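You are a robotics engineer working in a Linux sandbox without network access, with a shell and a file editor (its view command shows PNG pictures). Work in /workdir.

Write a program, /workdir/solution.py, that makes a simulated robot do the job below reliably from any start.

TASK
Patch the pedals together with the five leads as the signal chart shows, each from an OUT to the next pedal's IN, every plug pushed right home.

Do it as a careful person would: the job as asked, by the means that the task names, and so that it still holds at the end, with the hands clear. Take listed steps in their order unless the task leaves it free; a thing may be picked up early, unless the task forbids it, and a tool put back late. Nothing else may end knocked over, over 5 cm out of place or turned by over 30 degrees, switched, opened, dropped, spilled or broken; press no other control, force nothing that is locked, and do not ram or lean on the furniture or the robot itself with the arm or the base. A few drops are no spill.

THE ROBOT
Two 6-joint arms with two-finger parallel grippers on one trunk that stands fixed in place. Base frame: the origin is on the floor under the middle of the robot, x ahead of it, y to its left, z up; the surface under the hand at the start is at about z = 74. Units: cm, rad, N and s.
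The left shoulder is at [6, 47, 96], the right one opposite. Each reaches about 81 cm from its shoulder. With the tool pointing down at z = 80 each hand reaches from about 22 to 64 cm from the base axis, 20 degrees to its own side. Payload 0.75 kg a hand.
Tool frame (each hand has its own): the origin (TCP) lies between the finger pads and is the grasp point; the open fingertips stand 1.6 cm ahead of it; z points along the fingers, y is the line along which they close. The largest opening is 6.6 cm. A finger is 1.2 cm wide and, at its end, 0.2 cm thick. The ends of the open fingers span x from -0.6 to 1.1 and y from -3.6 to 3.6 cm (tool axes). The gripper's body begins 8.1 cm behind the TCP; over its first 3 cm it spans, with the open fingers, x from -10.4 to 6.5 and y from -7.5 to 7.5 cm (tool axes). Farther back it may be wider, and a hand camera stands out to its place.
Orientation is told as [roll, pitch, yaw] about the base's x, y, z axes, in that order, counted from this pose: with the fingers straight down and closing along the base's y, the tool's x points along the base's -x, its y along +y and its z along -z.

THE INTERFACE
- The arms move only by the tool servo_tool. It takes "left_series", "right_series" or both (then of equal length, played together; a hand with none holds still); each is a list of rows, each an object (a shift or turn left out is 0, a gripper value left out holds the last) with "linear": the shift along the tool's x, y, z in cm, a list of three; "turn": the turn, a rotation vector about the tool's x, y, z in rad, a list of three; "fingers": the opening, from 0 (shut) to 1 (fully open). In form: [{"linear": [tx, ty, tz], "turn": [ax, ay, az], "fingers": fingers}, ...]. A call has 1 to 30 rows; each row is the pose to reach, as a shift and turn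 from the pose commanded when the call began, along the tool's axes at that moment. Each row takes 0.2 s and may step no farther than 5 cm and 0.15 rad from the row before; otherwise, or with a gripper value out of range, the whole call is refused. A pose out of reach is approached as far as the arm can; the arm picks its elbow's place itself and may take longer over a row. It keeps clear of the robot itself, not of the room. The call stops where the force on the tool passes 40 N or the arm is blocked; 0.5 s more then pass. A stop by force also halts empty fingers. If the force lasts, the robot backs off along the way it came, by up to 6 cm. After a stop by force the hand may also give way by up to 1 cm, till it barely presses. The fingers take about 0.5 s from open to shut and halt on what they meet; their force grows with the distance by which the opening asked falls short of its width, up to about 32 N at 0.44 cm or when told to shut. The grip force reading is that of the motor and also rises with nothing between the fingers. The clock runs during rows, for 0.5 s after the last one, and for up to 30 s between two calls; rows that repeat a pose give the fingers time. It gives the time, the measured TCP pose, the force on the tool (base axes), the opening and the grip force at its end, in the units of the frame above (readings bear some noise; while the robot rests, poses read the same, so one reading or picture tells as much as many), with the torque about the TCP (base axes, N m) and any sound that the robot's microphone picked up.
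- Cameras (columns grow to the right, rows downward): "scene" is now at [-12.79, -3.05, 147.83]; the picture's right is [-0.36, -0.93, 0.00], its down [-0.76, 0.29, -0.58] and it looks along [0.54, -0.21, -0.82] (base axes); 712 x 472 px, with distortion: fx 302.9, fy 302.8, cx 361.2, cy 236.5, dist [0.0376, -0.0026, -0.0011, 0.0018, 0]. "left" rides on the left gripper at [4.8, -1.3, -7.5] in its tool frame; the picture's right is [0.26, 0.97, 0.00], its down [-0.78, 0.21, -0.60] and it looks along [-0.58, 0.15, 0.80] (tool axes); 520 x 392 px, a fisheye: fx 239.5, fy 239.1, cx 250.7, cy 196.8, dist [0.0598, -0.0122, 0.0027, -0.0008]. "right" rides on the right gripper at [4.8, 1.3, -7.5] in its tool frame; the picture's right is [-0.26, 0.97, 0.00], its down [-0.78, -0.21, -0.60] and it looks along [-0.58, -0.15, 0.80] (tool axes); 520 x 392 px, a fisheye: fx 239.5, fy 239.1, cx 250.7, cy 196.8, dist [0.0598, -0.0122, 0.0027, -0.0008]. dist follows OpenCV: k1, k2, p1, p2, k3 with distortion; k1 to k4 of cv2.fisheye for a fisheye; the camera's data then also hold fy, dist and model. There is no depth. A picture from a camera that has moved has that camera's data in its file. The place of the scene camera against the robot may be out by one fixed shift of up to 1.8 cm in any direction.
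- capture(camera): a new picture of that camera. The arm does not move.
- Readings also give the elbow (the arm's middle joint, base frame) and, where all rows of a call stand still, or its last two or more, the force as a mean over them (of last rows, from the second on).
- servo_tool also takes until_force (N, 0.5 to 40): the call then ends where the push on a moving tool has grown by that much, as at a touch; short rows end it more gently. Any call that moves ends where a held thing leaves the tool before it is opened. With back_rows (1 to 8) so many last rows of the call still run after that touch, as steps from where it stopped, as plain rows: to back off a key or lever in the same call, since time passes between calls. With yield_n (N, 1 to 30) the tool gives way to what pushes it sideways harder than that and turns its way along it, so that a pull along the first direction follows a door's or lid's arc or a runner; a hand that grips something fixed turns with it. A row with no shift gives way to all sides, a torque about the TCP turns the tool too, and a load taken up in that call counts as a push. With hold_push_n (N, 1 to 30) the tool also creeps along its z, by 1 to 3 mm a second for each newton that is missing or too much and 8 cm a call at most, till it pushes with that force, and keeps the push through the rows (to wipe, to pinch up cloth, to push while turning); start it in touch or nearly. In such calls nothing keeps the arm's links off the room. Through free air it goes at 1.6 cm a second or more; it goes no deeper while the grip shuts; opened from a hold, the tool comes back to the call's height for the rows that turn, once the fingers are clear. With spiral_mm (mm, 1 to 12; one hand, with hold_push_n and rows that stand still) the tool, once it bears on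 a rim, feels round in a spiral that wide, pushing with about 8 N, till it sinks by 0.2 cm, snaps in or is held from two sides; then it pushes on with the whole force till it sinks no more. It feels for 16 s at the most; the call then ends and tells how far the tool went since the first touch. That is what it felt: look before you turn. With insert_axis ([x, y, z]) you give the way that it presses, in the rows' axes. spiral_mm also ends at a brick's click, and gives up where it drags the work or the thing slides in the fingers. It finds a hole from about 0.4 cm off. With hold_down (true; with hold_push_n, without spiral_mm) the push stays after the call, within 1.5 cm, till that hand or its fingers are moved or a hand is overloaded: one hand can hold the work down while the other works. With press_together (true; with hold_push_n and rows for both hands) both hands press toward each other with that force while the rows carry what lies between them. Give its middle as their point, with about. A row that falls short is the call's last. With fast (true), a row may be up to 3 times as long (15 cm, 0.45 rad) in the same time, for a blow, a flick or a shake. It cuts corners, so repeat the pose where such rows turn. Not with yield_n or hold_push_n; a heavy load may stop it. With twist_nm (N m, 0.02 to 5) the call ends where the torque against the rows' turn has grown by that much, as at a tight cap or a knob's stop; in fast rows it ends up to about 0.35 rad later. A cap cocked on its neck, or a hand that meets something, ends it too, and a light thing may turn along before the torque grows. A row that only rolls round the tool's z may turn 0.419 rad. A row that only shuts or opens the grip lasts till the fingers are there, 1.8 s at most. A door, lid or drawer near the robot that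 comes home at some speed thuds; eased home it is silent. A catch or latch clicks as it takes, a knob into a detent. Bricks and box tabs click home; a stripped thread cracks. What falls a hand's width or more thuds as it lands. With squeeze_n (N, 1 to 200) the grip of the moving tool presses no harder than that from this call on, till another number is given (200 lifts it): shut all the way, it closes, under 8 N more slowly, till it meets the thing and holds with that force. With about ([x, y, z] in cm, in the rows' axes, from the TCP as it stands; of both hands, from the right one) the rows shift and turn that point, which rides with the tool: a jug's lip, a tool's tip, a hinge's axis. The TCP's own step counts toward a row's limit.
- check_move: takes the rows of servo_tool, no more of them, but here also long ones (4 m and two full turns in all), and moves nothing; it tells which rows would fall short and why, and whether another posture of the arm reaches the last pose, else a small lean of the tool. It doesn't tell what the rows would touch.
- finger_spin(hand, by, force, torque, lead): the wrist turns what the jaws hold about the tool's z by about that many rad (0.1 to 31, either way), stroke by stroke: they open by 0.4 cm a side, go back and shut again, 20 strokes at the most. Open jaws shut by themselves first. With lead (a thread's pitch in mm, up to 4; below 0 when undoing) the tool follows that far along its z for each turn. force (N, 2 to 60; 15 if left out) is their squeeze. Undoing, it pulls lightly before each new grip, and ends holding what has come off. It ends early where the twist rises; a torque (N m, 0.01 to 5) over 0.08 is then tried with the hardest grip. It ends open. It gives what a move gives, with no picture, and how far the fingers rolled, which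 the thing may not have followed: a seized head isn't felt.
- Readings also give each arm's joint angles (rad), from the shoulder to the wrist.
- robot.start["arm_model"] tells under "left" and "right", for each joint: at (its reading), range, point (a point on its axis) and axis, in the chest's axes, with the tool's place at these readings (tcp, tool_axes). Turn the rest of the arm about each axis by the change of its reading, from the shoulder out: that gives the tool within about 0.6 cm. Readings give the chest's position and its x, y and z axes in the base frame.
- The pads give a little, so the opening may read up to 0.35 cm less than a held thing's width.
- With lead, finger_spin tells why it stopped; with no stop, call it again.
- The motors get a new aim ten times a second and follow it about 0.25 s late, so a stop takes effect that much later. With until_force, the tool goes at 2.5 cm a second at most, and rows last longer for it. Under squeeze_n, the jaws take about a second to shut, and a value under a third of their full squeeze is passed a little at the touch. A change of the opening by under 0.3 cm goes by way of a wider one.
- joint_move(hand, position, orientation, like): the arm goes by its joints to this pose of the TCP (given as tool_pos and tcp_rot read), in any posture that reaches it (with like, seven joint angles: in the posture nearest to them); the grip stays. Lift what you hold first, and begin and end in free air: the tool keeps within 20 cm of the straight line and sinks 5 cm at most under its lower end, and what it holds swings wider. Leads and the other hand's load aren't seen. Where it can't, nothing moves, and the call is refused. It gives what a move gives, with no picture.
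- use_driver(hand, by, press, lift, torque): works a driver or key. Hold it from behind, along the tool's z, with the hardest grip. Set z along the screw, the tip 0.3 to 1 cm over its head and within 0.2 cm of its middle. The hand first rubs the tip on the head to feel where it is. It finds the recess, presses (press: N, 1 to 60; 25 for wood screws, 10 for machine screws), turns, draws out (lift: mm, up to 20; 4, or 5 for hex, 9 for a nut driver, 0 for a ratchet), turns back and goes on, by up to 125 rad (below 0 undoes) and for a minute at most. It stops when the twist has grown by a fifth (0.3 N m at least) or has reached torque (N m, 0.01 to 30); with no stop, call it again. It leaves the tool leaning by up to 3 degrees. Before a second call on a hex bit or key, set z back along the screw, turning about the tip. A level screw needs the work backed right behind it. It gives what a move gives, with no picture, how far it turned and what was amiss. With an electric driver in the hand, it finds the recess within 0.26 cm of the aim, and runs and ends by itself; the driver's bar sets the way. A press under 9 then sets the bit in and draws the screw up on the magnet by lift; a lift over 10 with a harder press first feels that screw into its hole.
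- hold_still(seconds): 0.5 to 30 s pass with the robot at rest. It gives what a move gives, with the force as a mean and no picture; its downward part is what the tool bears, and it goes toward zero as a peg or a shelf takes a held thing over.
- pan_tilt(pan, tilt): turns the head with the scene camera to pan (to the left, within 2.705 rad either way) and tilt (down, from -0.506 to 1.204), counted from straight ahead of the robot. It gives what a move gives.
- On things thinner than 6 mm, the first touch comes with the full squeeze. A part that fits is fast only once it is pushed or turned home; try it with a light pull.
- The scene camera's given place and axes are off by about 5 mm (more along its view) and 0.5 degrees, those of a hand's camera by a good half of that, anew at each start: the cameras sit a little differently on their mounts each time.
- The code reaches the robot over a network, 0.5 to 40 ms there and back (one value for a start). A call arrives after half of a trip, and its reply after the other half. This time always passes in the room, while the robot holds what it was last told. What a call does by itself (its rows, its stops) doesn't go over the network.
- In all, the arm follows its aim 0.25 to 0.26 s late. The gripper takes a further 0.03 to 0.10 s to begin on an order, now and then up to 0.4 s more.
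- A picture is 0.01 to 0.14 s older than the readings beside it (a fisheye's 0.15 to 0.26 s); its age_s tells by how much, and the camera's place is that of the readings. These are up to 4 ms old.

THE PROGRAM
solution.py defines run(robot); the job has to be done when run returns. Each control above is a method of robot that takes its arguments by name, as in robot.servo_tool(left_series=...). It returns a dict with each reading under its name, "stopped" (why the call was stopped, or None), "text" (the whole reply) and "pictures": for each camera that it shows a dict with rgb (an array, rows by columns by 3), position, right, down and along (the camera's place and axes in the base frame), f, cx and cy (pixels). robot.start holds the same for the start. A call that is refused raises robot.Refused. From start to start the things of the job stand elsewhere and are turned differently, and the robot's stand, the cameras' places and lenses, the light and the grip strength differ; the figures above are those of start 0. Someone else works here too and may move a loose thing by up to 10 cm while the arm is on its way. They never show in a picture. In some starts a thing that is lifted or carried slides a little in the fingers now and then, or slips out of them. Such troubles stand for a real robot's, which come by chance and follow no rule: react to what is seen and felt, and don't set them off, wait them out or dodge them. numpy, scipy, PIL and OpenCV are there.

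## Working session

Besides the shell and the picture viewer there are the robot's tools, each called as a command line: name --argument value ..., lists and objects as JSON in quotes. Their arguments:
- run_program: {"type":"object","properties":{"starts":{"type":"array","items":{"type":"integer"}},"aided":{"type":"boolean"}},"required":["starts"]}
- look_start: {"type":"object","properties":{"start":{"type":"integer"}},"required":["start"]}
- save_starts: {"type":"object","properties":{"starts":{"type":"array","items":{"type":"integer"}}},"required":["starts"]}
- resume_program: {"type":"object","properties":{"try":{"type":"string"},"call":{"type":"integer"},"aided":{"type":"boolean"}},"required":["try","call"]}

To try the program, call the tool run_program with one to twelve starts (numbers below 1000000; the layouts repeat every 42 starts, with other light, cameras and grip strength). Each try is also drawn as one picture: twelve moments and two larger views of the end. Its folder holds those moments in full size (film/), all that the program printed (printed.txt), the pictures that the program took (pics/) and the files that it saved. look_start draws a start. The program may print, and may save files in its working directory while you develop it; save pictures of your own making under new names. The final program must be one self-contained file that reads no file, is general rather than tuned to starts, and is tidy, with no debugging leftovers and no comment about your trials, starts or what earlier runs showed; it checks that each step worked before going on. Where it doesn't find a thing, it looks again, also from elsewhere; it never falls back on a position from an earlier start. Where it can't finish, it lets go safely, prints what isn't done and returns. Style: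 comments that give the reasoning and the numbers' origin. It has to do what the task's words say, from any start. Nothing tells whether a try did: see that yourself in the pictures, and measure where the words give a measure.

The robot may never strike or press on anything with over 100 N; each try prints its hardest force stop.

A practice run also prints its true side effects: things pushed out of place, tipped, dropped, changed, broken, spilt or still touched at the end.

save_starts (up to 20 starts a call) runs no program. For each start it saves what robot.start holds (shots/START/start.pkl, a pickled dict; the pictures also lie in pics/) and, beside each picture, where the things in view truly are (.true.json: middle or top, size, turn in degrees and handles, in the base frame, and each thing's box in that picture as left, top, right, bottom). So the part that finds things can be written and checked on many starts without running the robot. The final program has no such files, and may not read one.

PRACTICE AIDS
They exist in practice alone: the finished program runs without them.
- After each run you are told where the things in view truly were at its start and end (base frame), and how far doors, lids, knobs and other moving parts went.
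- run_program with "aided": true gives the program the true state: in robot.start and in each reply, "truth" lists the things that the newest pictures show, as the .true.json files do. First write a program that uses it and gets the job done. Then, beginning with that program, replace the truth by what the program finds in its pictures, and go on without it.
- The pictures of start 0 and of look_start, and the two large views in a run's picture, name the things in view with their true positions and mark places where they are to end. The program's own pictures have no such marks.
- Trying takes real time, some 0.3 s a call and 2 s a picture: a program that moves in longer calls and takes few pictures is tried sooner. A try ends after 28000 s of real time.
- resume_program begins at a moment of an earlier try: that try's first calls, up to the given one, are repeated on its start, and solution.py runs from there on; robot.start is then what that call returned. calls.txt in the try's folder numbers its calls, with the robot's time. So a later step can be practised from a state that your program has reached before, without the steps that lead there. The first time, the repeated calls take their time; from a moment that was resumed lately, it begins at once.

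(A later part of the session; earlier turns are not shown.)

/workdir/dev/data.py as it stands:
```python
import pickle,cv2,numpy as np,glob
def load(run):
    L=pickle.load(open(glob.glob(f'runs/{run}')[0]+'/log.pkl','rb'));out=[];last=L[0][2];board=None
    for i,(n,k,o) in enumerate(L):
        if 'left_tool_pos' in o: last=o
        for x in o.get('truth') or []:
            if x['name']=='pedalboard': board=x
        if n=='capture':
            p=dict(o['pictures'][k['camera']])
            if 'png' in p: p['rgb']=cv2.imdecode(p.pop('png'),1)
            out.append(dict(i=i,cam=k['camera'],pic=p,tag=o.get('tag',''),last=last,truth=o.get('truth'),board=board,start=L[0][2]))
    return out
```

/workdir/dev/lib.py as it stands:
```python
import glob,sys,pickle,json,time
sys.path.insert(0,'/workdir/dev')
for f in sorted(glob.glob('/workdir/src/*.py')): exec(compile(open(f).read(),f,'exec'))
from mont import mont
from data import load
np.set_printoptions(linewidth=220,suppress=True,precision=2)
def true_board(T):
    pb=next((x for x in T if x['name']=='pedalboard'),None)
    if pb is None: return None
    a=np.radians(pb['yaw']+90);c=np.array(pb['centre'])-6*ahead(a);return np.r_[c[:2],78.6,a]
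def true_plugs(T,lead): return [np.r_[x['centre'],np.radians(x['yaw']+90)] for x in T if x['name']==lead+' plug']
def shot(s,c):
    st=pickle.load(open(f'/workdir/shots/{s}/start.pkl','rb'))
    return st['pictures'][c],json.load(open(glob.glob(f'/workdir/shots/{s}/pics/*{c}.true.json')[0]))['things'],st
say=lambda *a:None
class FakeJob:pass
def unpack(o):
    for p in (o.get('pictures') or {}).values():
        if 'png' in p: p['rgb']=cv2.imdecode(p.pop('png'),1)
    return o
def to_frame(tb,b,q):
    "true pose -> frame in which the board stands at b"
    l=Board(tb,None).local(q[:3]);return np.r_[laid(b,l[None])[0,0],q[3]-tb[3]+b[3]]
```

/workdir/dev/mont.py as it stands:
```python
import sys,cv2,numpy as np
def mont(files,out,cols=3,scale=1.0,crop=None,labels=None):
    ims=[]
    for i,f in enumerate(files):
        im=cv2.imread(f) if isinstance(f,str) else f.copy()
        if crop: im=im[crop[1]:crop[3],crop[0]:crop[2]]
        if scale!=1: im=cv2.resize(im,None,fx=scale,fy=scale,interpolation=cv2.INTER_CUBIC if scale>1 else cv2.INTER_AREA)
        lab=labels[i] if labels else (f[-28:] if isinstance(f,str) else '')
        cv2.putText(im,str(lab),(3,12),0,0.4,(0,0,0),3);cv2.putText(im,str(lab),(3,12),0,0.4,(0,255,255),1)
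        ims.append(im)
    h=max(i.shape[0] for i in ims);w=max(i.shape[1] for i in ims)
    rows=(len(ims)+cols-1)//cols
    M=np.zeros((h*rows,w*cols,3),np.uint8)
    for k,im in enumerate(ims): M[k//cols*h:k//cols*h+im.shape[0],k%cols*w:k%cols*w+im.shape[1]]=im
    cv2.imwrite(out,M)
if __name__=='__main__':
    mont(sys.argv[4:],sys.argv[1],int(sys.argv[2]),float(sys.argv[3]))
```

```bash
cd /workdir && wc -l src/*.py dev/harness.py dev/lib.py && cat src/a_head.py src/b_vision.py
```

```text
   76 src/a_head.py
  433 src/b_vision.py
  240 src/c_arm.py
  461 src/d_job.py
   36 dev/harness.py
   23 dev/lib.py
 1269 total
"""Patch six pedals together with five leads, in the order that the signal chart shows.

The head camera reads the chart and finds the board and the plugs. Each arm is then calibrated on the
jacks, since its true pose is some degrees off its readings. Plug by plug: grip the barrel where it
lies (the table sets it level), line it up with the jack in the hand's camera, push till it snaps home,
let go and check it. Units are cm, rad and N; names that end in _deg are degrees.
"""
import functools
import itertools

import cv2
import numpy as np
from scipy.optimize import least_squares, linear_sum_assignment
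from scipy.spatial.transform import Rotation

UP = np.array([0., 0., 1.])
TABLE_Z = 74.
FULL_OPENING = 6.6

# The plug, along its axis from its middle: 7 long, of which 3 go into the jack.
PLUG_RADIUS = .65
TIP = 3.5
HOME_DEPTH = 3.
GRIP = -1.5  # on the barrel, with the fingers clear of the pedal when the plug is home

# The board: six pedals in a row, with IN on the left and OUT on the right of the face toward the robot.
PEDAL_PITCH = 9.2
JACK_SIDE = 1.8
JACK_HEIGHT = 4.6
BOARD_DEPTH = 11.8
BOARD_LENGTH = 57.

# Paints in middling light. Only their ratios count, so that exposure and colour cast drop out.
WOOD, METAL, RUBBER = (77, 61, 47), (205, 200, 190), (36, 34, 32)
LEADS = {'red': (160, 58, 50), 'yellow': (180, 147, 50), 'blue': (55, 84, 138),
         'white': (190, 185, 170), 'green': (54, 114, 68)}
PEDALS = {'TUNER': (125, 120, 102), 'FUZZ': (122, 34, 26), 'CHORUS': (31, 59, 94),
          'DRIVE': (132, 95, 12), 'REVERB': (66, 44, 80), 'ECHO': (34, 72, 40)}
RING, HOLE = (88, 79, 69), (26, 24, 20)


class Trouble(Exception):
    """A step did not work; the text tells what was seen or felt."""


# ---------------------------------------------------------------- geometry

def turned(vector):
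    return cv2.Rodrigues(np.asarray(vector, float))[0]


def turn_of(matrix):
    return Rotation.from_matrix(matrix).as_rotvec()


def ahead(heading):
    """The level unit vector at this heading (or one for each of several headings)."""
    return np.stack([np.cos(heading), np.sin(heading), 0 * np.asarray(heading)], -1)


def leftward(heading):
    return ahead(np.asarray(heading) + np.pi / 2)


def wrapped(angle):
    return (angle + np.pi) % (2 * np.pi) - np.pi


def span(low, high, step):
    """Evenly spaced values from low to high, about one step apart."""
    return np.linspace(low, high, int(round(abs(high - low) / step)) + 1)


def grid(*axes):
    return np.array(list(itertools.product(*axes)), float)


# ---------------------------------------------------------------- pictures and template matching

def tint(rgb):
    """Red against green, blue against yellow, and brightness, all as logarithms.

    Light then only adds a constant. Brightness gets less weight, as shadows and glare upset it, and
    the 8 levels added keep the grain of dark pixels down.
    """
    r, g, b = np.moveaxis(np.log(np.asarray(rgb, np.float32) + 8), -1, 0)
    return np.stack([r - g, b - (r + g) / 2, .2 * (r + g + b)], -1)


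class View:
    """A picture with its camera's pose. The fourth channel is 1 where the room can be seen."""

    def __init__(self, picture):
        self.lens = picture
        self.eye = np.array(picture['position'], float)
        self.axes = np.array([picture['right'], picture['down'], picture['along']], float).T
        rows, columns = np.indices(picture['rgb'].shape[:2])
        lit = np.hypot(columns - picture['cx'], rows - picture['cy']) < 1.17 * picture['f']  # a fisheye's circle
        self.image = np.dstack([tint(picture['rgb']), lit | (picture['model'] != 'fisheye')]).astype(np.float32)

    def project(self, points, eye=None, axes=None):
        eye, axes = (self.eye, self.axes) if eye is None else (eye, axes)
        x, y, z = np.moveaxis((points - eye) @ axes, -1, 0)
        k = self.lens['dist']
        if self.lens['model'] == 'fisheye':
            radius = np.hypot(x, y) + 1e-9
            angle = np.arctan2(radius, z)
            a2 = angle * angle
            scale = angle * (1 + a2 * (k[0] + a2 * (k[1] + a2 * (k[2] + a2 * k[3])))) / radius
            x, y = x * scale, y * scale
        else:
            x, y = x / np.maximum(z, 1), y / np.maximum(z, 1)
            r2 = x * x + y * y
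            scale = 1 + r2 * (k[0] + r2 * (k[1] + r2 * k[4]))
            x, y = (x * scale + 2 * k[2] * x * y + k[3] * (r2 + 2 * x * x),
                    y * scale + 2 * k[3] * x * y + k[2] * (r2 + 2 * y * y))
        return np.stack([x * self.lens['f'] + self.lens['cx'], y * self.lens['fy'] + self.lens['cy']], -1)

    def sample(self, points):
        """The picture at a two-dimensional array of points of the room."""
        return cv2.remap(self.image, self.project(points).astype(np.float32), None, cv2.INTER_LINEAR)

    def silhouette(self, corners):
        """The pixels that the convex body with these corners covers. Its edges bend in the picture."""
        share = np.linspace(0, 1, 6)[:, None, None, None]
        edges = share * corners[:, None] + (1 - share) * corners[None]
        outline = cv2.convexHull(np.rint(8 * self.project(edges.reshape(-1, 3))).astype(np.int32))
        return cv2.fillConvexPoly(np.zeros(self.image.shape[:2], np.uint8), outline, 1, shift=3)

    def hide(self, corners):
        self.image[self.silhouette(corners) > 0, 3] = 0


def likeness(seen, template, weight=1.):
    """Correlation (at most 1) of each row of samples with the template, over what can be seen.

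    The floors under the variances make faint or mostly hidden matches score low.
    """
    weight = np.broadcast_to(weight, template.shape[:1]).astype(np.float32)
    w = seen[..., 3] * weight / weight.sum()
    share = w.sum(1, keepdims=True) + 1e-6
    weighted = seen[..., :3] * w[..., None]
    sum_seen, sum_template = weighted.sum(1), w @ template
    both = weighted.reshape(len(w), -1) @ template.ravel() - (sum_seen * sum_template / share).sum(1)
    spread = np.einsum('mnc,mnc->m', weighted, seen[..., :3]) - (sum_seen ** 2 / share).sum(1)
    own = w @ (template ** 2).sum(1) - (sum_template ** 2 / share).sum(1)
    return both / np.sqrt((spread + .004) * (own + .1 * template.var(0).sum()))


def climb(score, starts, steps, halvings=3):
    """The best of some starting poses, bettered by a pattern search: (pose, its score)."""
    starts = np.atleast_2d(starts)
    values = np.concatenate([score(part) for part in np.array_split(starts, len(starts) // 500 + 1)])
    best, value = starts[values.argmax()], values.max()
    pattern = grid(*[(0, -step, step) if step else (0,) for step in steps])
    for _ in range(4 * halvings):
        values = score(best + pattern)
        best, value = best + pattern[values.argmax()], values.max()
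        if values.argmax() == 0:
            pattern, halvings = pattern / 2, halvings - 1
            if not halvings:
                break
    return best, float(value)


def laid(poses, points):
    """Points given as (ahead, left, up), put down at each of the poses (x, y, z, heading)."""
    poses = np.atleast_2d(poses)
    frames = np.stack([ahead(poses[:, 3]), leftward(poses[:, 3]), np.tile(UP, (len(poses), 1))], 1)
    return poses[:, None, :3] + points @ frames


def cells(low, high, step):
    """Where to draw a template from low to high: three times as finely as it is sampled."""
    count = 3 * int(round((high - low) / step))
    return low + (np.arange(count) + .5) * (high - low) / count


def thinned(drawn):
    return drawn[1::3, 1::3].reshape(-1, drawn.shape[-1]).astype(np.float32)


def as_seen(drawn, pixel):
    """The tints of a drawing as a camera gives them: it blurs colour more than brightness.

    pixel is the size of one of the camera's pixels in cells of the drawing.
    """
    tints = tint(cv2.GaussianBlur(drawn, None, max(.7 * pixel, 1), borderType=cv2.BORDER_REPLICATE))
    tints[..., :2] = cv2.GaussianBlur(tints, None, 1.2 * pixel, borderType=cv2.BORDER_REPLICATE)[..., :2]
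    return thinned(tints)


def paint_map(tints, paint, ground):
    """How much each pixel is of this paint rather than of the ground, from 0 to 1."""
    wanted, seen = tint(paint) - tint(WOOD), tints[..., :3] - ground
    weights = np.array([1, 1, 1.5 if np.hypot(*tint(paint)[:2]) < .25 else .1], np.float32)
    wanted, seen = wanted * weights, seen * weights
    along = seen @ wanted / (wanted @ wanted)
    aside = np.linalg.norm(seen - along[..., None] * wanted, axis=-1) / np.linalg.norm(wanted)
    return np.clip(1.8 * along - 2 * aside, 0, 1)


# ---------------------------------------------------------------- plugs

def plug_template(eye, pose, lead, step):
    """Sample points on the level plane through a plug's axis, and the tints that the eye sees there."""
    parts = ((.5, TIP, .32, METAL), (-.1, .5, PLUG_RADIUS, METAL), (-3.5, -.1, PLUG_RADIUS, LEADS[lead]),
             (-4.5, -3.5, .42, RUBBER), (-7, -4.5, .23, LEADS[lead]))
    along, aside = np.meshgrid(cells(-5.8, 4.8, step), cells(-1.25, 1.25, step))
    offset = eye - pose[:3]
    eye_along, eye_aside = offset @ ahead(pose[3]), offset @ leftward(pose[3])
    drawn = np.tile(np.float32(WOOD), along.shape + (1,))
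    for height in span(-.6, .6, .1):
        at = along + (eye_along - along) * height / offset[2]
        radius = np.hypot(aside + (eye_aside - aside) * height / offset[2], height)
        for back, front, limit, paint in parts:
            drawn[(at > back) & (at <= front) & (radius < limit)] = paint
    return thinned(np.dstack([along, aside, 0 * along])), as_seen(drawn, 3 * np.linalg.norm(offset) / 270 / step)


def match_plug(view, lead, pose, reach, swing, step, fine):
    """The plug of this lead within reach and swing of the pose: (pose, score)."""
    points, template = plug_template(view.eye, pose, lead, step)
    shifts = span(-reach, reach, .4)
    starts = pose + grid(shifts, shifts, [0], span(-swing, swing, .15))
    pose, _ = climb(lambda poses: likeness(view.sample(laid(poses, points)), template),
                    starts, (.2, .2, 0, .06), 2)
    points, template = plug_template(view.eye, pose, lead, fine)
    return climb(lambda poses: likeness(view.sample(laid(poses, points)), template), pose, (.1, .1, 0, .03))


def match_bent(view, lead, pose, starts, steps, front=np.inf):
    """A plug off the table, near a level pose: ((ahead, left, up, swing, nod), score).

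    It swings and nods about the place where it is gripped. What lies beyond front is left out.
    """
    points, template = plug_template(view.eye, pose, lead, .1)
    points, template = points[points[:, 0] < front], template[points[:, 0] < front]
    lever = (points[:, 0] - GRIP)[:, None]

    def score(changes):
        moved = points + changes[:, None, :3] + lever * np.c_[0 * changes[:, 0], changes[:, 3:]][:, None]
        return likeness(view.sample(laid(pose, moved)), template)

    return climb(score, starts, steps)


def plug_corners(pose, front=TIP):
    """Two boxes, around a plug's barrel and around its shaft."""
    return [laid(pose, grid(ends, (-half, half), (-half, half)))[0]
            for ends, half in (((-4.5, .5), .62), ((.5, front), .33))]


def find_plugs(view, lead, low, high, count=2):
    """Likely plugs of a lead on the table between two corners, best first, as (pose, score)."""
    step = .25
    x, y = np.meshgrid(span(low[0], high[0], step), span(low[1], high[1], step))
    seen = view.sample(np.dstack([x, y, np.full(x.shape, TABLE_Z + PLUG_RADIUS)]))
    # The table's own tint varies with the light, so it is taken from the 8 cm around each place.
    levels = np.clip((seen[::2, ::2, :3] - tint(WOOD)) * 80 + 128, 0, 255).astype(np.uint8)
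    ground = cv2.resize((cv2.medianBlur(levels, 17) - np.float32(128)) / 80 + tint(WOOD), x.shape[::-1])
    paint = paint_map(seen, LEADS[lead], ground) * seen[..., 3]
    blobs = cv2.GaussianBlur(paint, None, 2.5) - cv2.GaussianBlur(paint, None, 8)
    found = []
    for _ in range(count + 4):
        peak = np.unravel_index(blobs.argmax(), blobs.shape)
        if blobs[peak] < .08:
            break
        blobs[np.hypot(x - x[peak], y - y[peak]) < 1.8] = 0
        # The blob is the barrel, whose middle lies 1.8 behind the plug's.
        headings = span(-np.pi, np.pi, .17)[1:]
        barrel = np.array([x[peak], y[peak], TABLE_Z + PLUG_RADIUS])
        points, template = plug_template(barrel + np.linalg.norm(view.eye - barrel) * UP, np.r_[barrel, 0], lead, .35)
        starts = np.vstack([np.c_[barrel + a * ahead(headings) + b * leftward(headings), headings]
                            for a, b in grid(span(.4, 3.2, .7), (-.35, 0, .35))])
        pose, _ = climb(lambda poses: likeness(view.sample(laid(poses, points)), template),
                        starts, (.2, .2, 0, .08), 1)
        # Shaft and cable look alike from afar, so try it the other way round as well.
        reverse = np.r_[pose[:3] - 3.2 * ahead(pose[3]), wrapped(pose[3] + np.pi)]
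        found += [match_plug(view, lead, pose, 0, 0, .3, .2), match_plug(view, lead, reverse, .4, 0, .3, .2)]
    found.sort(key=lambda match: -match[1])
    kept = []
    for pose, score in found:
        barrel = pose[:3] - 1.8 * ahead(pose[3])
        if all(np.linalg.norm(barrel - other[:3] + 1.8 * ahead(other[3])) > 1.3 for other, _ in kept):
            kept.append((pose, score))
    return kept


# ---------------------------------------------------------------- the board and the chart

class Board:
    """The row of pedals. Its pose is that of the middle of the line of jacks, facing into them.

    Jack 2k is the IN and jack 2k + 1 the OUT of the k-th pedal from the left.
    """

    def __init__(self, pose, pedals):
        self.pose, self.pedals = np.array(pose, float), pedals

    @staticmethod
    def offset(jack):
        return (2.5 - jack // 2) * PEDAL_PITCH + JACK_SIDE * (1 - 2 * (jack % 2))

    def jack(self, jack):
        return self.pose[:3] + self.offset(jack) * leftward(self.pose[3])

    def local(self, points):
        """Points as (past the jacks, to the left, above them)."""
        return (points - self.pose[:3]) @ np.array([ahead(self.pose[3]), leftward(self.pose[3]), UP]).T

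    def corners(self, margin=0.):
        half = BOARD_LENGTH / 2 + margin
        box = grid((-margin, BOARD_DEPTH + margin), (-half, half), (-JACK_HEIGHT, 3.2))
        return laid(self.pose, box)[0]

    def plug(self, jack, depth=HOME_DEPTH):
        """The pose of a plug that is this deep in a jack."""
        return np.r_[self.jack(jack) + (depth - TIP) * ahead(self.pose[3]), self.pose[3]]

    def name(self, jack):
        return f"{self.pedals[jack // 2]} {('IN', 'OUT')[jack % 2]}"


def match_board(view, board, reach, rise=0.):
    """The board near its last pose, as the head camera sees its pedals' faces and tops: (board, score)."""
    points, paints = [], []
    outline = [(.2, b, b > -.9) for b in span(-2.1, 2.7, .6)] + [(a, 3.1, True) for a in span(1, 10, 1.5)]
    for (depth, height, painted), aside in itertools.product(outline, span(-27.6, 27.6, .4)):
        pedal = int(np.clip(3 - aside / PEDAL_PITCH, 0, 5))
        inside = abs(aside - (2.5 - pedal) * PEDAL_PITCH) < 3.4
        points.append((depth, aside, height))
        paints.append(PEDALS[board.pedals[pedal]] if painted and inside else RUBBER)
    points, template = np.array(points), tint(paints)
    shifts = span(-reach, reach, 1.5)
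    pose, score = climb(lambda poses: likeness(view.sample(laid(poses, points)), template),
                        board.pose + grid(shifts, shifts, [0], span(-reach, reach, 2) * .03), (.5, .5, rise, .016), 4)
    return Board(pose, board.pedals), score


def find_board(view):
    """Search the table for six painted tops in a row, and tell the pedals by their paint: (board, score)."""
    step, best = .46, (-np.inf,)
    pitch = round(PEDAL_PITCH / step)
    along, aside = np.meshgrid(span(-22, 22, step), np.arange(130, -131, -1) * step, indexing='ij')
    for heading in span(-.4, .4, .05):
        origin = np.array([52, 0, TABLE_Z + JACK_HEIGHT, heading])
        points = np.dstack([along, aside, np.full(along.shape, 3.1)])
        seen = view.sample(laid(origin, points.reshape(-1, 3)).reshape(points.shape))
        ground = np.median(seen[:along.shape[0] // 3, 60:-60, :3], (0, 1))
        fits = []
        for paint in PEDALS.values():
            painted = paint_map(seen, paint, ground) * seen[..., 3]
            top = cv2.blur(painted, (13, 28))
            fits.append(top - np.maximum(np.roll(top, pitch, 1), np.roll(top, -pitch, 1)) * .7)
        slots = np.stack([np.array(fits)[..., k * pitch:along.shape[1] - (5 - k) * pitch] for k in range(6)])
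        total = slots.max(1).sum(0) + slots.max(0).sum(0)
        row, column = np.unravel_index(total.argmax(), total.shape)
        if total[row, column] > best[0]:
            middle = laid(origin, np.array([[along[row, 0] - 4, aside[0, column] - 2.5 * PEDAL_PITCH, 0]]))
            best = total[row, column], np.r_[middle[0, 0], heading], slots[..., row, column]
    order = linear_sum_assignment(-best[2])[1]
    return match_board(view, Board(best[1], [list(PEDALS)[k] for k in order]), 3, .8)


def read_chart(view, board):
    """The pedals in the chart's order, or None if it can't be made out.

    The chart stands behind the board. It has two rows of three boxes, to be read like text, each in
    its pedal's paint; the white pedal's box is bare paper, so it is the one left over.
    """
    view.hide(board.corners(.5))
    step = .4
    height, aside = np.meshgrid(span(30, -8, step), span(38, -38, step), indexing='ij')
    points = np.dstack([np.full(height.shape, 23.), aside, height])
    seen = view.sample(laid(board.pose, points.reshape(-1, 3)).reshape(points.shape))
    ground = tint(PEDALS['TUNER'])
    paper = (np.linalg.norm(seen[..., :2] - ground[:2], axis=-1) < .2) * seen[..., 3]
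    boxes = {}
    for name, paint in PEDALS.items():
        wanted = (tint(paint) - ground)[:2]
        if not wanted.any():
            continue
        along = (seen[..., :2] - ground[:2]) @ wanted / (wanted @ wanted)
        off = np.linalg.norm(seen[..., :2] - ground[:2] - along[..., None] * wanted, axis=-1)
        painted = np.clip(2 * along - 5 * off / np.linalg.norm(wanted), 0, 1) * seen[..., 3]
        # A box is about 11 by 8 and has paper around it, unlike a bench top of the same paint.
        fit = cv2.blur(painted, (25, 17)) - 1.5 * cv2.blur(painted, (55, 41))
        fit *= cv2.blur(paper.astype(np.float32), (55, 41)) > .25
        peak = np.unravel_index(fit.argmax(), fit.shape)
        if fit[peak] < .15:
            return None
        boxes[name] = np.array([-height[peak], -aside[peak]])
    places = np.array(list(boxes.values()))
    size = np.ptp(places, axis=0)
    places = (places - places.min(0)) / np.maximum(size, 1) * (1, 2)
    slots = (np.rint(places) @ (3, 1)).astype(int).tolist()
    if len(set(slots)) < 5 or np.abs(places - np.rint(places)).max() > .35 or size[0] < 6:
        return None
    bare = next(name for name in PEDALS if name not in boxes)
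    return [dict(zip(slots, boxes)).get(slot, bare) for slot in range(6)]


def face_template(eye, board, pedal, low, high, step):
    """Points between two corners (left, up) of a pedal's face, from its middle, and their tints."""
    name = board.pedals[pedal]
    eye = board.local(eye) - (0, (2.5 - pedal) * PEDAL_PITCH, 0)
    aside, height = np.meshgrid(cells(low[0], high[0], step), cells(low[1], high[1], step))

    def behind(depth):
        return aside + (eye[1] - aside) * depth / eye[0], height + (eye[2] - height) * depth / eye[0]

    # The samples lie in the plane of the rings, which stand 0.2 proud of the face.
    a, b = behind(.2)
    paint = np.float32(PEDALS[name])
    ink = np.float32(RUBBER if name in ('TUNER', 'DRIVE') else PEDALS['TUNER'])
    cover = .35 * (np.abs(a) < .32 * len(name)) * (np.abs(b - 2.2) < .37)
    for label, middle, half in (('IN', JACK_SIDE, .43), ('OUT', -JACK_SIDE, .92)):
        letters = cv2.putText(np.zeros((60, 140), np.uint8), label, (10, 50), cv2.FONT_HERSHEY_SIMPLEX, 1.5, 255, 7)
        left, top, width, tall = cv2.boundingRect(letters)
        where = np.dstack([left + width * (middle + half - a) / (2 * half), top + tall * (1.63 - b) / .63])
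        cover = cover + cv2.remap(letters, where.astype(np.float32), None, cv2.INTER_LINEAR) / 255
    drawn = (paint + cover[..., None] * (ink - paint)).astype(np.float32)
    drawn[(np.abs(a) > 3.35) | (b < -.9)] = HOLE
    for depth in (.2, .1, 0):
        a, b = behind(depth)
        drawn[np.hypot(np.abs(a) - JACK_SIDE, b) < .7] = RING
    drawn[np.hypot(np.abs(aside) - JACK_SIDE, height) < .32] = HOLE
    points = np.dstack([0 * aside, aside + (2.5 - pedal) * PEDAL_PITCH, height])
    return thinned(points), as_seen(drawn, 3 * np.linalg.norm(eye) / 240 / step)


def match_face(view, board, pedal, low, high, step, start, reach):
    """The shift (left, up) at which a part of a pedal's face fits best: (shift, score)."""
    points, template = face_template(view.eye, board, pedal, low, high, step)

    def score(shifts):
        return likeness(view.sample(laid(board.pose, points + np.c_[0 * shifts[:, 0], shifts][:, None])), template)

    shifts = span(-reach, reach, 1.7 * step)
    return climb(score, start + grid(shifts, shifts), (step, step), 4)


def find_jacks(view, board, reach, skip=()):
    """The rings in a hand's picture, within reach of where they should be: {jack: (pixel, score)}."""
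    found = {}
    for pedal in range(6):
        sight = (board.jack(2 * pedal) + board.jack(2 * pedal + 1)) / 2 - view.eye
        distance = np.linalg.norm(sight)
        if min(sight @ ahead(board.pose[3]), sight @ view.axes[:, 2]) < .5 * distance or distance > 32:
            continue
        shift, score = match_face(view, board, pedal, (-3.9, -1.6), (3.9, 2.8), .25, np.zeros(2), reach)
        for jack, middle in ((2 * pedal, JACK_SIDE), (2 * pedal + 1, -JACK_SIDE)):
            if jack in skip or score < .45:
                continue
            fine, quality = match_face(view, board, pedal, (middle - 1.3, -1.1), (middle + 1.3, 1.8), .1, shift, .35)
            ring = board.jack(jack) + fine[0] * leftward(board.pose[3]) + fine[1] * UP
            around = ring + grid((-.4, .4), (-.4, .4), (-.4, .4))
            if quality > .6 and view.sample(around[None])[..., 3].mean() > .7:
                found[jack] = view.project(ring), quality
    return found


def fit_board(view, board, rings):
    """The board, slid on the table so that its jacks fall on the rings that were found."""
    def moved(change):
        return Board(board.pose + (change[0], change[1], 0, change[2]), board.pedals)

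    def misses(change):
        seen = [(view.project(moved(change).jack(jack)) - pixel) / .7 for jack, (pixel, _) in rings.items()]
        return np.r_[np.ravel(seen), change / (2, 2, .02)]

    return moved(least_squares(misses, np.zeros(3), loss='soft_l1').x)


# ---------------------------------------------------------------- the fingers

# Cuts through a finger as its camera sees it, in tool axes: z, from x to x, and from y to y beyond the pad.
FINGER = ((1.7, -.15, .75, 0, .17), (-2.5, -1.55, 1.5, .43, 2.35), (-4.3, -2.2, 2.65, .68, 2.5),
          (-7.9, -2.95, 1.65, .78, 2.8))


def finger_pieces(opening, side):
    cuts = [[(x, side * (opening / 2 + y), z) for x in (front, back) for y in (inner, outer)]
            for z, front, back, inner, outer in FINGER]
    return [np.array(lower + upper) for lower, upper in zip(cuts, cuts[1:])]


def camera_shift(views, openings):
    """How far a hand's camera truly sits from its given place, or None if the fingertips don't show.

    The two views, in tool axes, differ only in the opening, so their difference shows four fingertips.
    """
    change = cv2.GaussianBlur(views[0].image - views[1].image, None, .8)
    change = np.tanh(np.linalg.norm(change, axis=-1) / .15)
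    view, tips, seen = views[0], [], []
    for opening, side in itertools.product(openings, (1, -1)):
        tips.append((FINGER[0][2], side * opening / 2, FINGER[0][0]))
        pixel = view.project(np.array(tips[-1]))
        u, v = np.rint(pixel).astype(int)
        wedge = cv2.GaussianBlur(np.float32(view.silhouette(finger_pieces(opening, side)[0])), None, 1)
        fit = cv2.matchTemplate(change[v - 42:v + 52, u - 52:u + 52], wedge[v - 12:v + 22, u - 22:u + 22],
                                cv2.TM_CCOEFF_NORMED)
        seen.append(pixel + cv2.minMaxLoc(cv2.resize(fit, None, fx=4, fy=4, interpolation=cv2.INTER_CUBIC))[3]
                    / np.array(4) - 30.375)
    result = least_squares(lambda shift: (view.project(np.array(tips) - shift) - seen).ravel(), np.zeros(3))
    say('fingers', result.x, result.fun.round(1))  #D
    return result.x if np.abs(result.fun).max() < 3.5 else None
```

```bash
cd /workdir && cat src/c_arm.py dev/harness.py dev/lib.py dev/build.sh
```

```text
# ---------------------------------------------------------------- the arms

DOWN = np.diag([-1., 1., -1.])


def attitude(pitch, heading=0., roll=0.):
    """Tool axes with the fingers leaning ahead by pitch, rolled about the level line at that heading."""
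    return turned(heading * UP) @ turned([roll, 0, 0]) @ turned([0, -pitch, 0]) @ DOWN


class Arm:
    """One arm, moved in the frame of the head camera's pictures.

    The motors read the joints a little wrong, and each joint stops short of its command by its friction.
    The first is calibrated once; the second is learnt from every free move and added to the commands.
    """
    JOINTS = [0, 1, 3, 4, 5, 6]  # the third of the seven readings is a joint that this arm does not have
    LEVERS = np.array([1, 1, 1, 20, 20, 20.])  # weighs turns against shifts: the tool is 20 cm from the wrist
    STIFFNESS = np.array([150, 150, 230, 60, 60, 30.])  # N m / rad, from the sag under known pushes
    FRICTION = np.array([2.5, 17, 6.5, 4, 4, 3.5]) / 1000  # rad by which a joint trails its command

    def __init__(self, job, name):
        self.job, self.name, self.side = job, name, 1 if name == 'left' else -1
        model, chest = job.reply['arm_model'][name], np.array(job.reply['chest position'], float)
        self.zero, self.limits = np.array(model['at'])[self.JOINTS], np.array(model['range'])[self.JOINTS]
        self.pivots = np.array(model['point'])[self.JOINTS] + chest
        self.shafts = np.array(model['axis'])[self.JOINTS]
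        self.shafts /= np.linalg.norm(self.shafts, axis=1, keepdims=True)
        self.tool = np.array(model['tcp']) + chest, Rotation.from_matrix(np.array(model['tool_axes']).T).as_matrix()
        self.joint_error, self.base_error = np.zeros(6), np.zeros(3)
        (place, axes), camera = self.reading(), View(job.reply['pictures'][name])
        self.mount = (camera.eye - place) @ axes, axes.T @ camera.axes
        self.camera_shift, self.camera_turn = np.zeros(3), np.zeros(3)
        # Per joint: the middle and the half width of the band in which friction holds it, with covariance.
        self.band = np.c_[[.001, -.014, -.004, -.001, -.001, .002], self.FRICTION]
        self.band_doubt = np.array([np.diag([.003, .2 * width]) ** 2 for width in self.FRICTION])
        self.command = self.reading()[0] + .45 * UP, attitude(0)

    def get(self, key):
        return self.job.reply[f'{self.name}_{key}']

    def reading(self):
        axes = Rotation.from_euler('xyz', self.get('tcp_rot')).as_matrix() @ DOWN
        return np.array(self.get('tool_pos'), float), axes

    def forward(self, joints):
        """The tool's place and axes at these joint angles, and their Jacobian."""
        axes, shift, pivots, shafts = np.eye(3), np.zeros(3), [], []
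        for pivot, shaft, angle in zip(self.pivots, self.shafts, joints - self.zero):
            pivots.append(axes @ pivot + shift)
            shafts.append(axes @ shaft)
            axes = axes @ turned(shaft * angle)
            shift = pivots[-1] - axes @ pivot
        place = axes @ self.tool[0] + shift
        return place, axes @ self.tool[1], np.vstack([np.cross(shafts, place - pivots).T, np.array(shafts).T])

    def inverse(self, place, axes, joints):
        """The joint angles near the given ones that come closest to a pose, and the cm that are missing."""
        for _ in range(40):
            now, now_axes, jacobian = self.forward(joints)
            error = self.LEVERS * np.r_[place - now, turn_of(axes @ now_axes.T)]
            jacobian = self.LEVERS[:, None] * jacobian
            if np.linalg.norm(error) < 1e-4:
                break
            step = np.linalg.solve(jacobian.T @ jacobian + .05 * np.eye(6), jacobian.T @ error)
            joints = np.clip(joints + step * min(1, .4 / np.abs(step).max()), *self.limits.T)
        return joints, np.linalg.norm(error)

    def joints(self):
        return self.inverse(*self.reading(), np.array(self.get('joint angles'))[self.JOINTS])[0]

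    def pose(self, joints=None):
        """Where the tool truly is, by the calibration."""
        place, axes, _ = self.forward((self.joints() if joints is None else joints) + self.joint_error)
        return place + self.base_error, axes

    def joints_for(self, place, axes, near):
        return self.inverse(place - self.base_error, axes, near + self.joint_error)[0] - self.joint_error

    def camera(self, joints):
        place, axes = self.pose(joints)
        return place + axes @ (self.mount[0] + self.camera_shift), axes @ turned(self.camera_turn) @ self.mount[1]

    def view(self, picture):
        """A picture just taken by this hand, set at the camera's true pose and with the fingers masked."""
        view = View(picture)
        view.joints, (place, axes) = self.joints(), self.pose()
        view.eye, view.axes = self.camera(view.joints)
        for side in (1, -1):
            for piece in finger_pieces(self.get('opening') - .06, side):
                view.hide(place + piece @ axes.T)
        return view

    def calibrate(self, sightings):
        """Fit the arm's errors to (view, points of the room, their pixels); returns the typical miss in pixels.

        Each error is weighed against its likely size: the light wrist joints are the least true.
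        """
        likely = np.r_[.015, .012, .012, .03, .03, .05, 1.5, 1.5, 1., .004, .004, .004]

        def misses(errors):
            self.joint_error, self.base_error, self.camera_turn = np.split(errors * likely, (6, 9))
            return np.concatenate([(view.project(points, *self.camera(view.joints)) - pixels).ravel()
                                   for view, points, pixels in sightings])

        def robust(errors):
            miss = misses(errors) / .7
            return np.r_[miss / (1 + (miss / 2) ** 2) ** .25, errors]

        best = least_squares(robust, np.r_[self.joint_error, self.base_error, self.camera_turn] / likely).x
        return np.percentile(np.abs(misses(best)), 75)

    def strain(self, place, axes, easy):
        """A cost for a pose: the arm rubs hard as it nears straight (60.6 from shoulder to wrist), and its
        wrist turns wildly as the tool lines up with the forearm."""
        stretch = np.linalg.norm(place - self.base_error - 20 * axes[:, 2] - self.pivots[1])
        if stretch > 59.5:
            return 100 + stretch
        joints, missing = self.inverse(place - self.base_error, axes, self.zero)
        return .1 * max(stretch - easy, 0) ** 2 + 100 * max(.4 - joints[4], 0) ** 2 + 100 * (missing > .1)

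    def bands(self, joints):
        """The friction bands in this posture. The shoulder sags and rubs more the farther the wrist is out."""
        place, axes, _ = self.forward(joints)
        out = np.linalg.norm((place - 20 * axes[:, 2] - self.pivots[1])[:2]) - 40
        return self.band + np.outer([0, out, 0, 0, 0, 0], (-.00048, .0004))

    def play(self, commands, opening=None):
        """Send commanded poses as rows, with more put between them where a step is over a row's limit."""
        poses, (last, last_axes) = [], self.command
        for place, axes in commands:
            turn = turn_of(axes @ last_axes.T)
            count = int(max(np.linalg.norm(place - last) / 4.8, np.linalg.norm(turn) / .14)) + 1
            poses += [(last + (place - last) * k / count, turned(turn * k / count) @ last_axes)
                      for k in range(1, count + 1)]
            last, last_axes = place, axes
        for first in range(0, len(poses), 30):
            origin, frame = self.command
            rows = [{'linear': ((place - origin) @ frame).tolist(), 'turn': turn_of(frame.T @ axes).tolist()}
                    for place, axes in poses[first:first + 30]]
            if opening is not None:
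                rows[0]['fingers'] = min(opening / FULL_OPENING, 1.)
            reply = self.job.call('servo_tool', **{f'{self.name}_series': rows})
            self.command = poses[first:first + 30][-1]
            if reply['stopped'] or 'commanded pose is now' in reply['text']:
                self.command = self.reading()
            if reply['stopped']:
                break
        return reply

    def fingers(self, opening):
        return self.play([self.command] * 4, opening)

    def go(self, place, axes=None, via=(), speed=3., opening=None, free=True):
        """Move along straight lines through the poses in via, at speed cm a row, easing out at the end."""
        start = self.joints()
        last, last_axes = self.pose(start)
        axes = last_axes if axes is None else axes
        path, legs = [], list(via) + [(np.asarray(place, float), axes)]
        self.band_doubt += np.diag([1.5e-4, .5e-4]) ** 2 * (4 + np.sum((legs[-1][0] - last) ** 2))
        for number, (goal, goal_axes) in enumerate(legs, 1):
            turn = turn_of(goal_axes @ last_axes.T)
            length = max(np.linalg.norm(goal - last), 30 * np.linalg.norm(turn), 1e-6)
            left = [0.]
            while left[-1] < length:
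                left.append(left[-1] + (min(speed, .2 + .8 * left[-1]) if number == len(legs) else speed))
            for share in 1 - np.array(left[-2::-1]) / left[-1]:
                path.append((last + (goal - last) * share, turned(turn * share) @ last_axes))
            last, last_axes = goal, goal_axes

        # A joint that has to move is commanded to the near edge of its band, less the doubt about that
        # edge: falling short is put right by a small push more, whereas going back costs the whole band.
        joints, since, commands = start, start.copy(), []
        aim, way, travel = self.inverse(*self.command, start)[0], np.zeros(6), np.zeros(6)
        for pose in path:
            joints = self.joints_for(*pose, joints)
            bands = self.bands(joints)
            for j in np.flatnonzero(np.abs(joints - since) > np.array([.6, .6, .8, 1.5, 1.5, 3]) / 1000):
                change = joints[j] - since[j]
                travel[j] = abs(change) + (travel[j] if change * way[j] > 0 else 0)
                way[j], since[j] = np.sign(change), joints[j]
                edge = np.array([1, way[j]])
                aim[j] = joints[j] + edge @ bands[j] - .4 * way[j] * np.sqrt(edge @ self.band_doubt[j] @ edge)
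            commands.append(self.forward(aim)[:2])
        reply = self.play(commands + commands[-1:], opening)
        if free and not reply['stopped']:
            end = self.joints()
            # Where two wrist axes nearly line up, the readings hardly tell their angles apart.
            noise = .02 * np.linalg.norm(np.linalg.pinv(self.LEVERS[:, None] * self.forward(end)[2], 1e-4), axis=1)
            for j in np.flatnonzero(way):
                direct = abs(travel[j] - abs(since[j] - start[j])) < 1e-4
                if direct or travel[j] > .015:
                    stuck = direct and way[j] * (end[j] - start[j]) < .0004
                    surprise = aim[j] - end[j] + .002 * way[j] * stuck - bands[j] @ (1, way[j])
                    if not stuck or surprise * way[j] > 0:
                        self.learn(j, way[j], surprise, noise[j])
        say(self.name, 'to', np.round(place, 1), 'err', (self.pose()[0] - place).round(2), 'rot', np.degrees(turn_of(self.pose()[1] @ axes.T)).round(1), 'dq', ((self.joints() - joints) * 1e3).round(0), 'way', way.astype(int), 'c', (self.band[:, 0] * 1e3).round(0), 'w', (self.band[:, 1] * 1e3).round(0), 'F', np.round(self.get('force')), reply['stopped'] or '')  #D
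        return reply

    def learn(self, joint, way, surprise, noise):
        """One Kalman step for a joint's friction band, from how much more it trailed than was expected."""
        edge, doubt = np.array([1, way]), self.band_doubt[joint]
        gain = doubt @ edge / (edge @ doubt @ edge + noise ** 2)
        self.band[joint] += gain * surprise
        self.band[joint, 1] = np.clip(self.band[joint, 1], .5 * self.FRICTION[joint], 1.8 * self.FRICTION[joint])
        doubt -= np.outer(gain, edge @ doubt)

    def settle(self, place, axes, within=.1, tries=3, **options):
        """Go there, and repeat the move while the tool is farther off than that."""
        for _ in range(tries):
            reply = self.go(place, axes, **options)
            options.pop('via', None)
            if reply['stopped'] or np.linalg.norm(self.pose()[0] - place) < within:
                break
        return reply

    def pressing(self, place, axes, way, force, at):
        """The command for a pose reached along way, with a force borne at an offset from the tool."""
        joints = self.joints_for(place, axes, self.joints())
        jacobian, bands = self.forward(joints)[2], self.bands(joints)
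        ways = np.clip(np.linalg.solve(jacobian, np.r_[way, 0, 0, 0]) / .002, -1, 1)
        give = jacobian.T @ np.r_[force, np.cross(at, force)] / 100 / self.STIFFNESS
        return self.forward(joints + bands[:, 0] + ways * bands[:, 1] + give)[:2]

    def press(self, place, axes, way, force=0., at=np.zeros(3)):
        """Glide toward a pose along way, with so much more force than it takes to move freely."""
        (last, last_axes), (goal, goal_axes) = self.command, self.pressing(place, axes, way, force * way, at)
        turn = turn_of(goal_axes @ last_axes.T)
        return self.play([(last + (goal - last) * k, turned(turn * k) @ last_axes) for k in (.35, .7, 1, 1)])

    def relax(self):
        """Take the strain off whatever the tool touches, by commanding the middle of every band."""
        joints = self.joints()
        return self.play([self.forward(joints + self.bands(joints)[:, 0])[:2]] * 2)

    def holding(self):
        """Whether the fingers are shut on a barrel: 1.3 thick, less what the pads give."""
        return .9 < self.get('opening') < 1.38


import pickle as _pk, time as _tm, traceback as _tb
np.set_printoptions(suppress=True,linewidth=300,precision=2)
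_LOG=[];_F=[]
def say(*a):
    if not _F:_F.append(open('say.txt','w'))
    print(len(_LOG)-1,*a,file=_F[0],flush=True)
def note(**k): _LOG[-1][2].setdefault('notes',[]).append(_pk.loads(_pk.dumps(k)))
def truth(name):
    for n,k,o in _LOG[::-1]:
        P=[x for x in o.get('truth') or [] if x['name']==name]
        if P: return [(*x['centre'],x['yaw']+90,x.get('tilt')) for x in P]
def true_miss(lead,y):
    B=truth('pedalboard')[0];a=np.radians(B[3]);J=np.r_[B[:2],78.6]-6*ahead(a)+y*leftward(a)
    P=min(truth(lead+' plug') or [(0,0,0,0,0)],key=lambda x:np.linalg.norm(x[:3]-J+2*ahead(a)));h=wrapped(2*(np.radians(P[3])-a))/2
    tip=P[:3]+3.5*ahead(a+h)+3.5*UP*np.radians(P[4]-90)*TS;d=tip-J
    return 'd %.2f l %.2f v %.2f yaw %.0f tilt %d'%(d@ahead(a),d@leftward(a),d[2],np.degrees(h),P[4])
TS=-1
def _pack(o):
    o=dict(o)
    if o.get('pictures'): o['pictures']={c:{**{k:v for k,v in p.items() if k!='rgb'},'png':cv2.imencode('.png',p['rgb'])[1]} for c,p in o['pictures'].items()}
    return o
class _Spy:
    def __init__(s,r): s.r=r;s.start=r.start;s.Refused=r.Refused;_LOG.append(('start',{},_pack(r.start)))
    def __getattr__(s,n):
        def f(**k):
            o=getattr(s.r,n)(**k);_LOG.append((n,k,_pack(o)))
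            x=[l for l in o['text'].split('\n') if not l.startswith(('left','right','chest','head','time','stops so'))]
            if x and n!='capture': say('     |',' | '.join(x)[:240])
            return o
        return f
_run=run
def run(robot):
    try:_run(_Spy(robot))
    except Exception: say(_tb.format_exc());raise
    finally:_pk.dump(_LOG,open('log.pkl','wb'))
import glob,sys,pickle,json,time
sys.path.insert(0,'/workdir/dev')
for f in sorted(glob.glob('/workdir/src/*.py')): exec(compile(open(f).read(),f,'exec'))
from mont import mont
from data import load
np.set_printoptions(linewidth=220,suppress=True,precision=2)
def true_board(T):
    pb=next((x for x in T if x['name']=='pedalboard'),None)
    if pb is None: return None
    a=np.radians(pb['yaw']+90);c=np.array(pb['centre'])-6*ahead(a);return np.r_[c[:2],78.6,a]
def true_plugs(T,lead): return [np.r_[x['centre'],np.radians(x['yaw']+90)] for x in T if x['name']==lead+' plug']
def shot(s,c):
    st=pickle.load(open(f'/workdir/shots/{s}/start.pkl','rb'))
    return st['pictures'][c],json.load(open(glob.glob(f'/workdir/shots/{s}/pics/*{c}.true.json')[0]))['things'],st
say=lambda *a:None
class FakeJob:pass
def unpack(o):
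    for p in (o.get('pictures') or {}).values():
        if 'png' in p: p['rgb']=cv2.imdecode(p.pop('png'),1)
    return o
def to_frame(tb,b,q):
    "true pose -> frame in which the board stands at b"
    l=Board(tb,None).local(q[:3]);return np.r_[laid(b,l[None])[0,0],q[3]-tb[3]+b[3]]
cd /workdir; cat src/*.py dev/harness.py > solution.py; python3 -c "import ast;ast.parse(open(\"solution.py\").read())"
```

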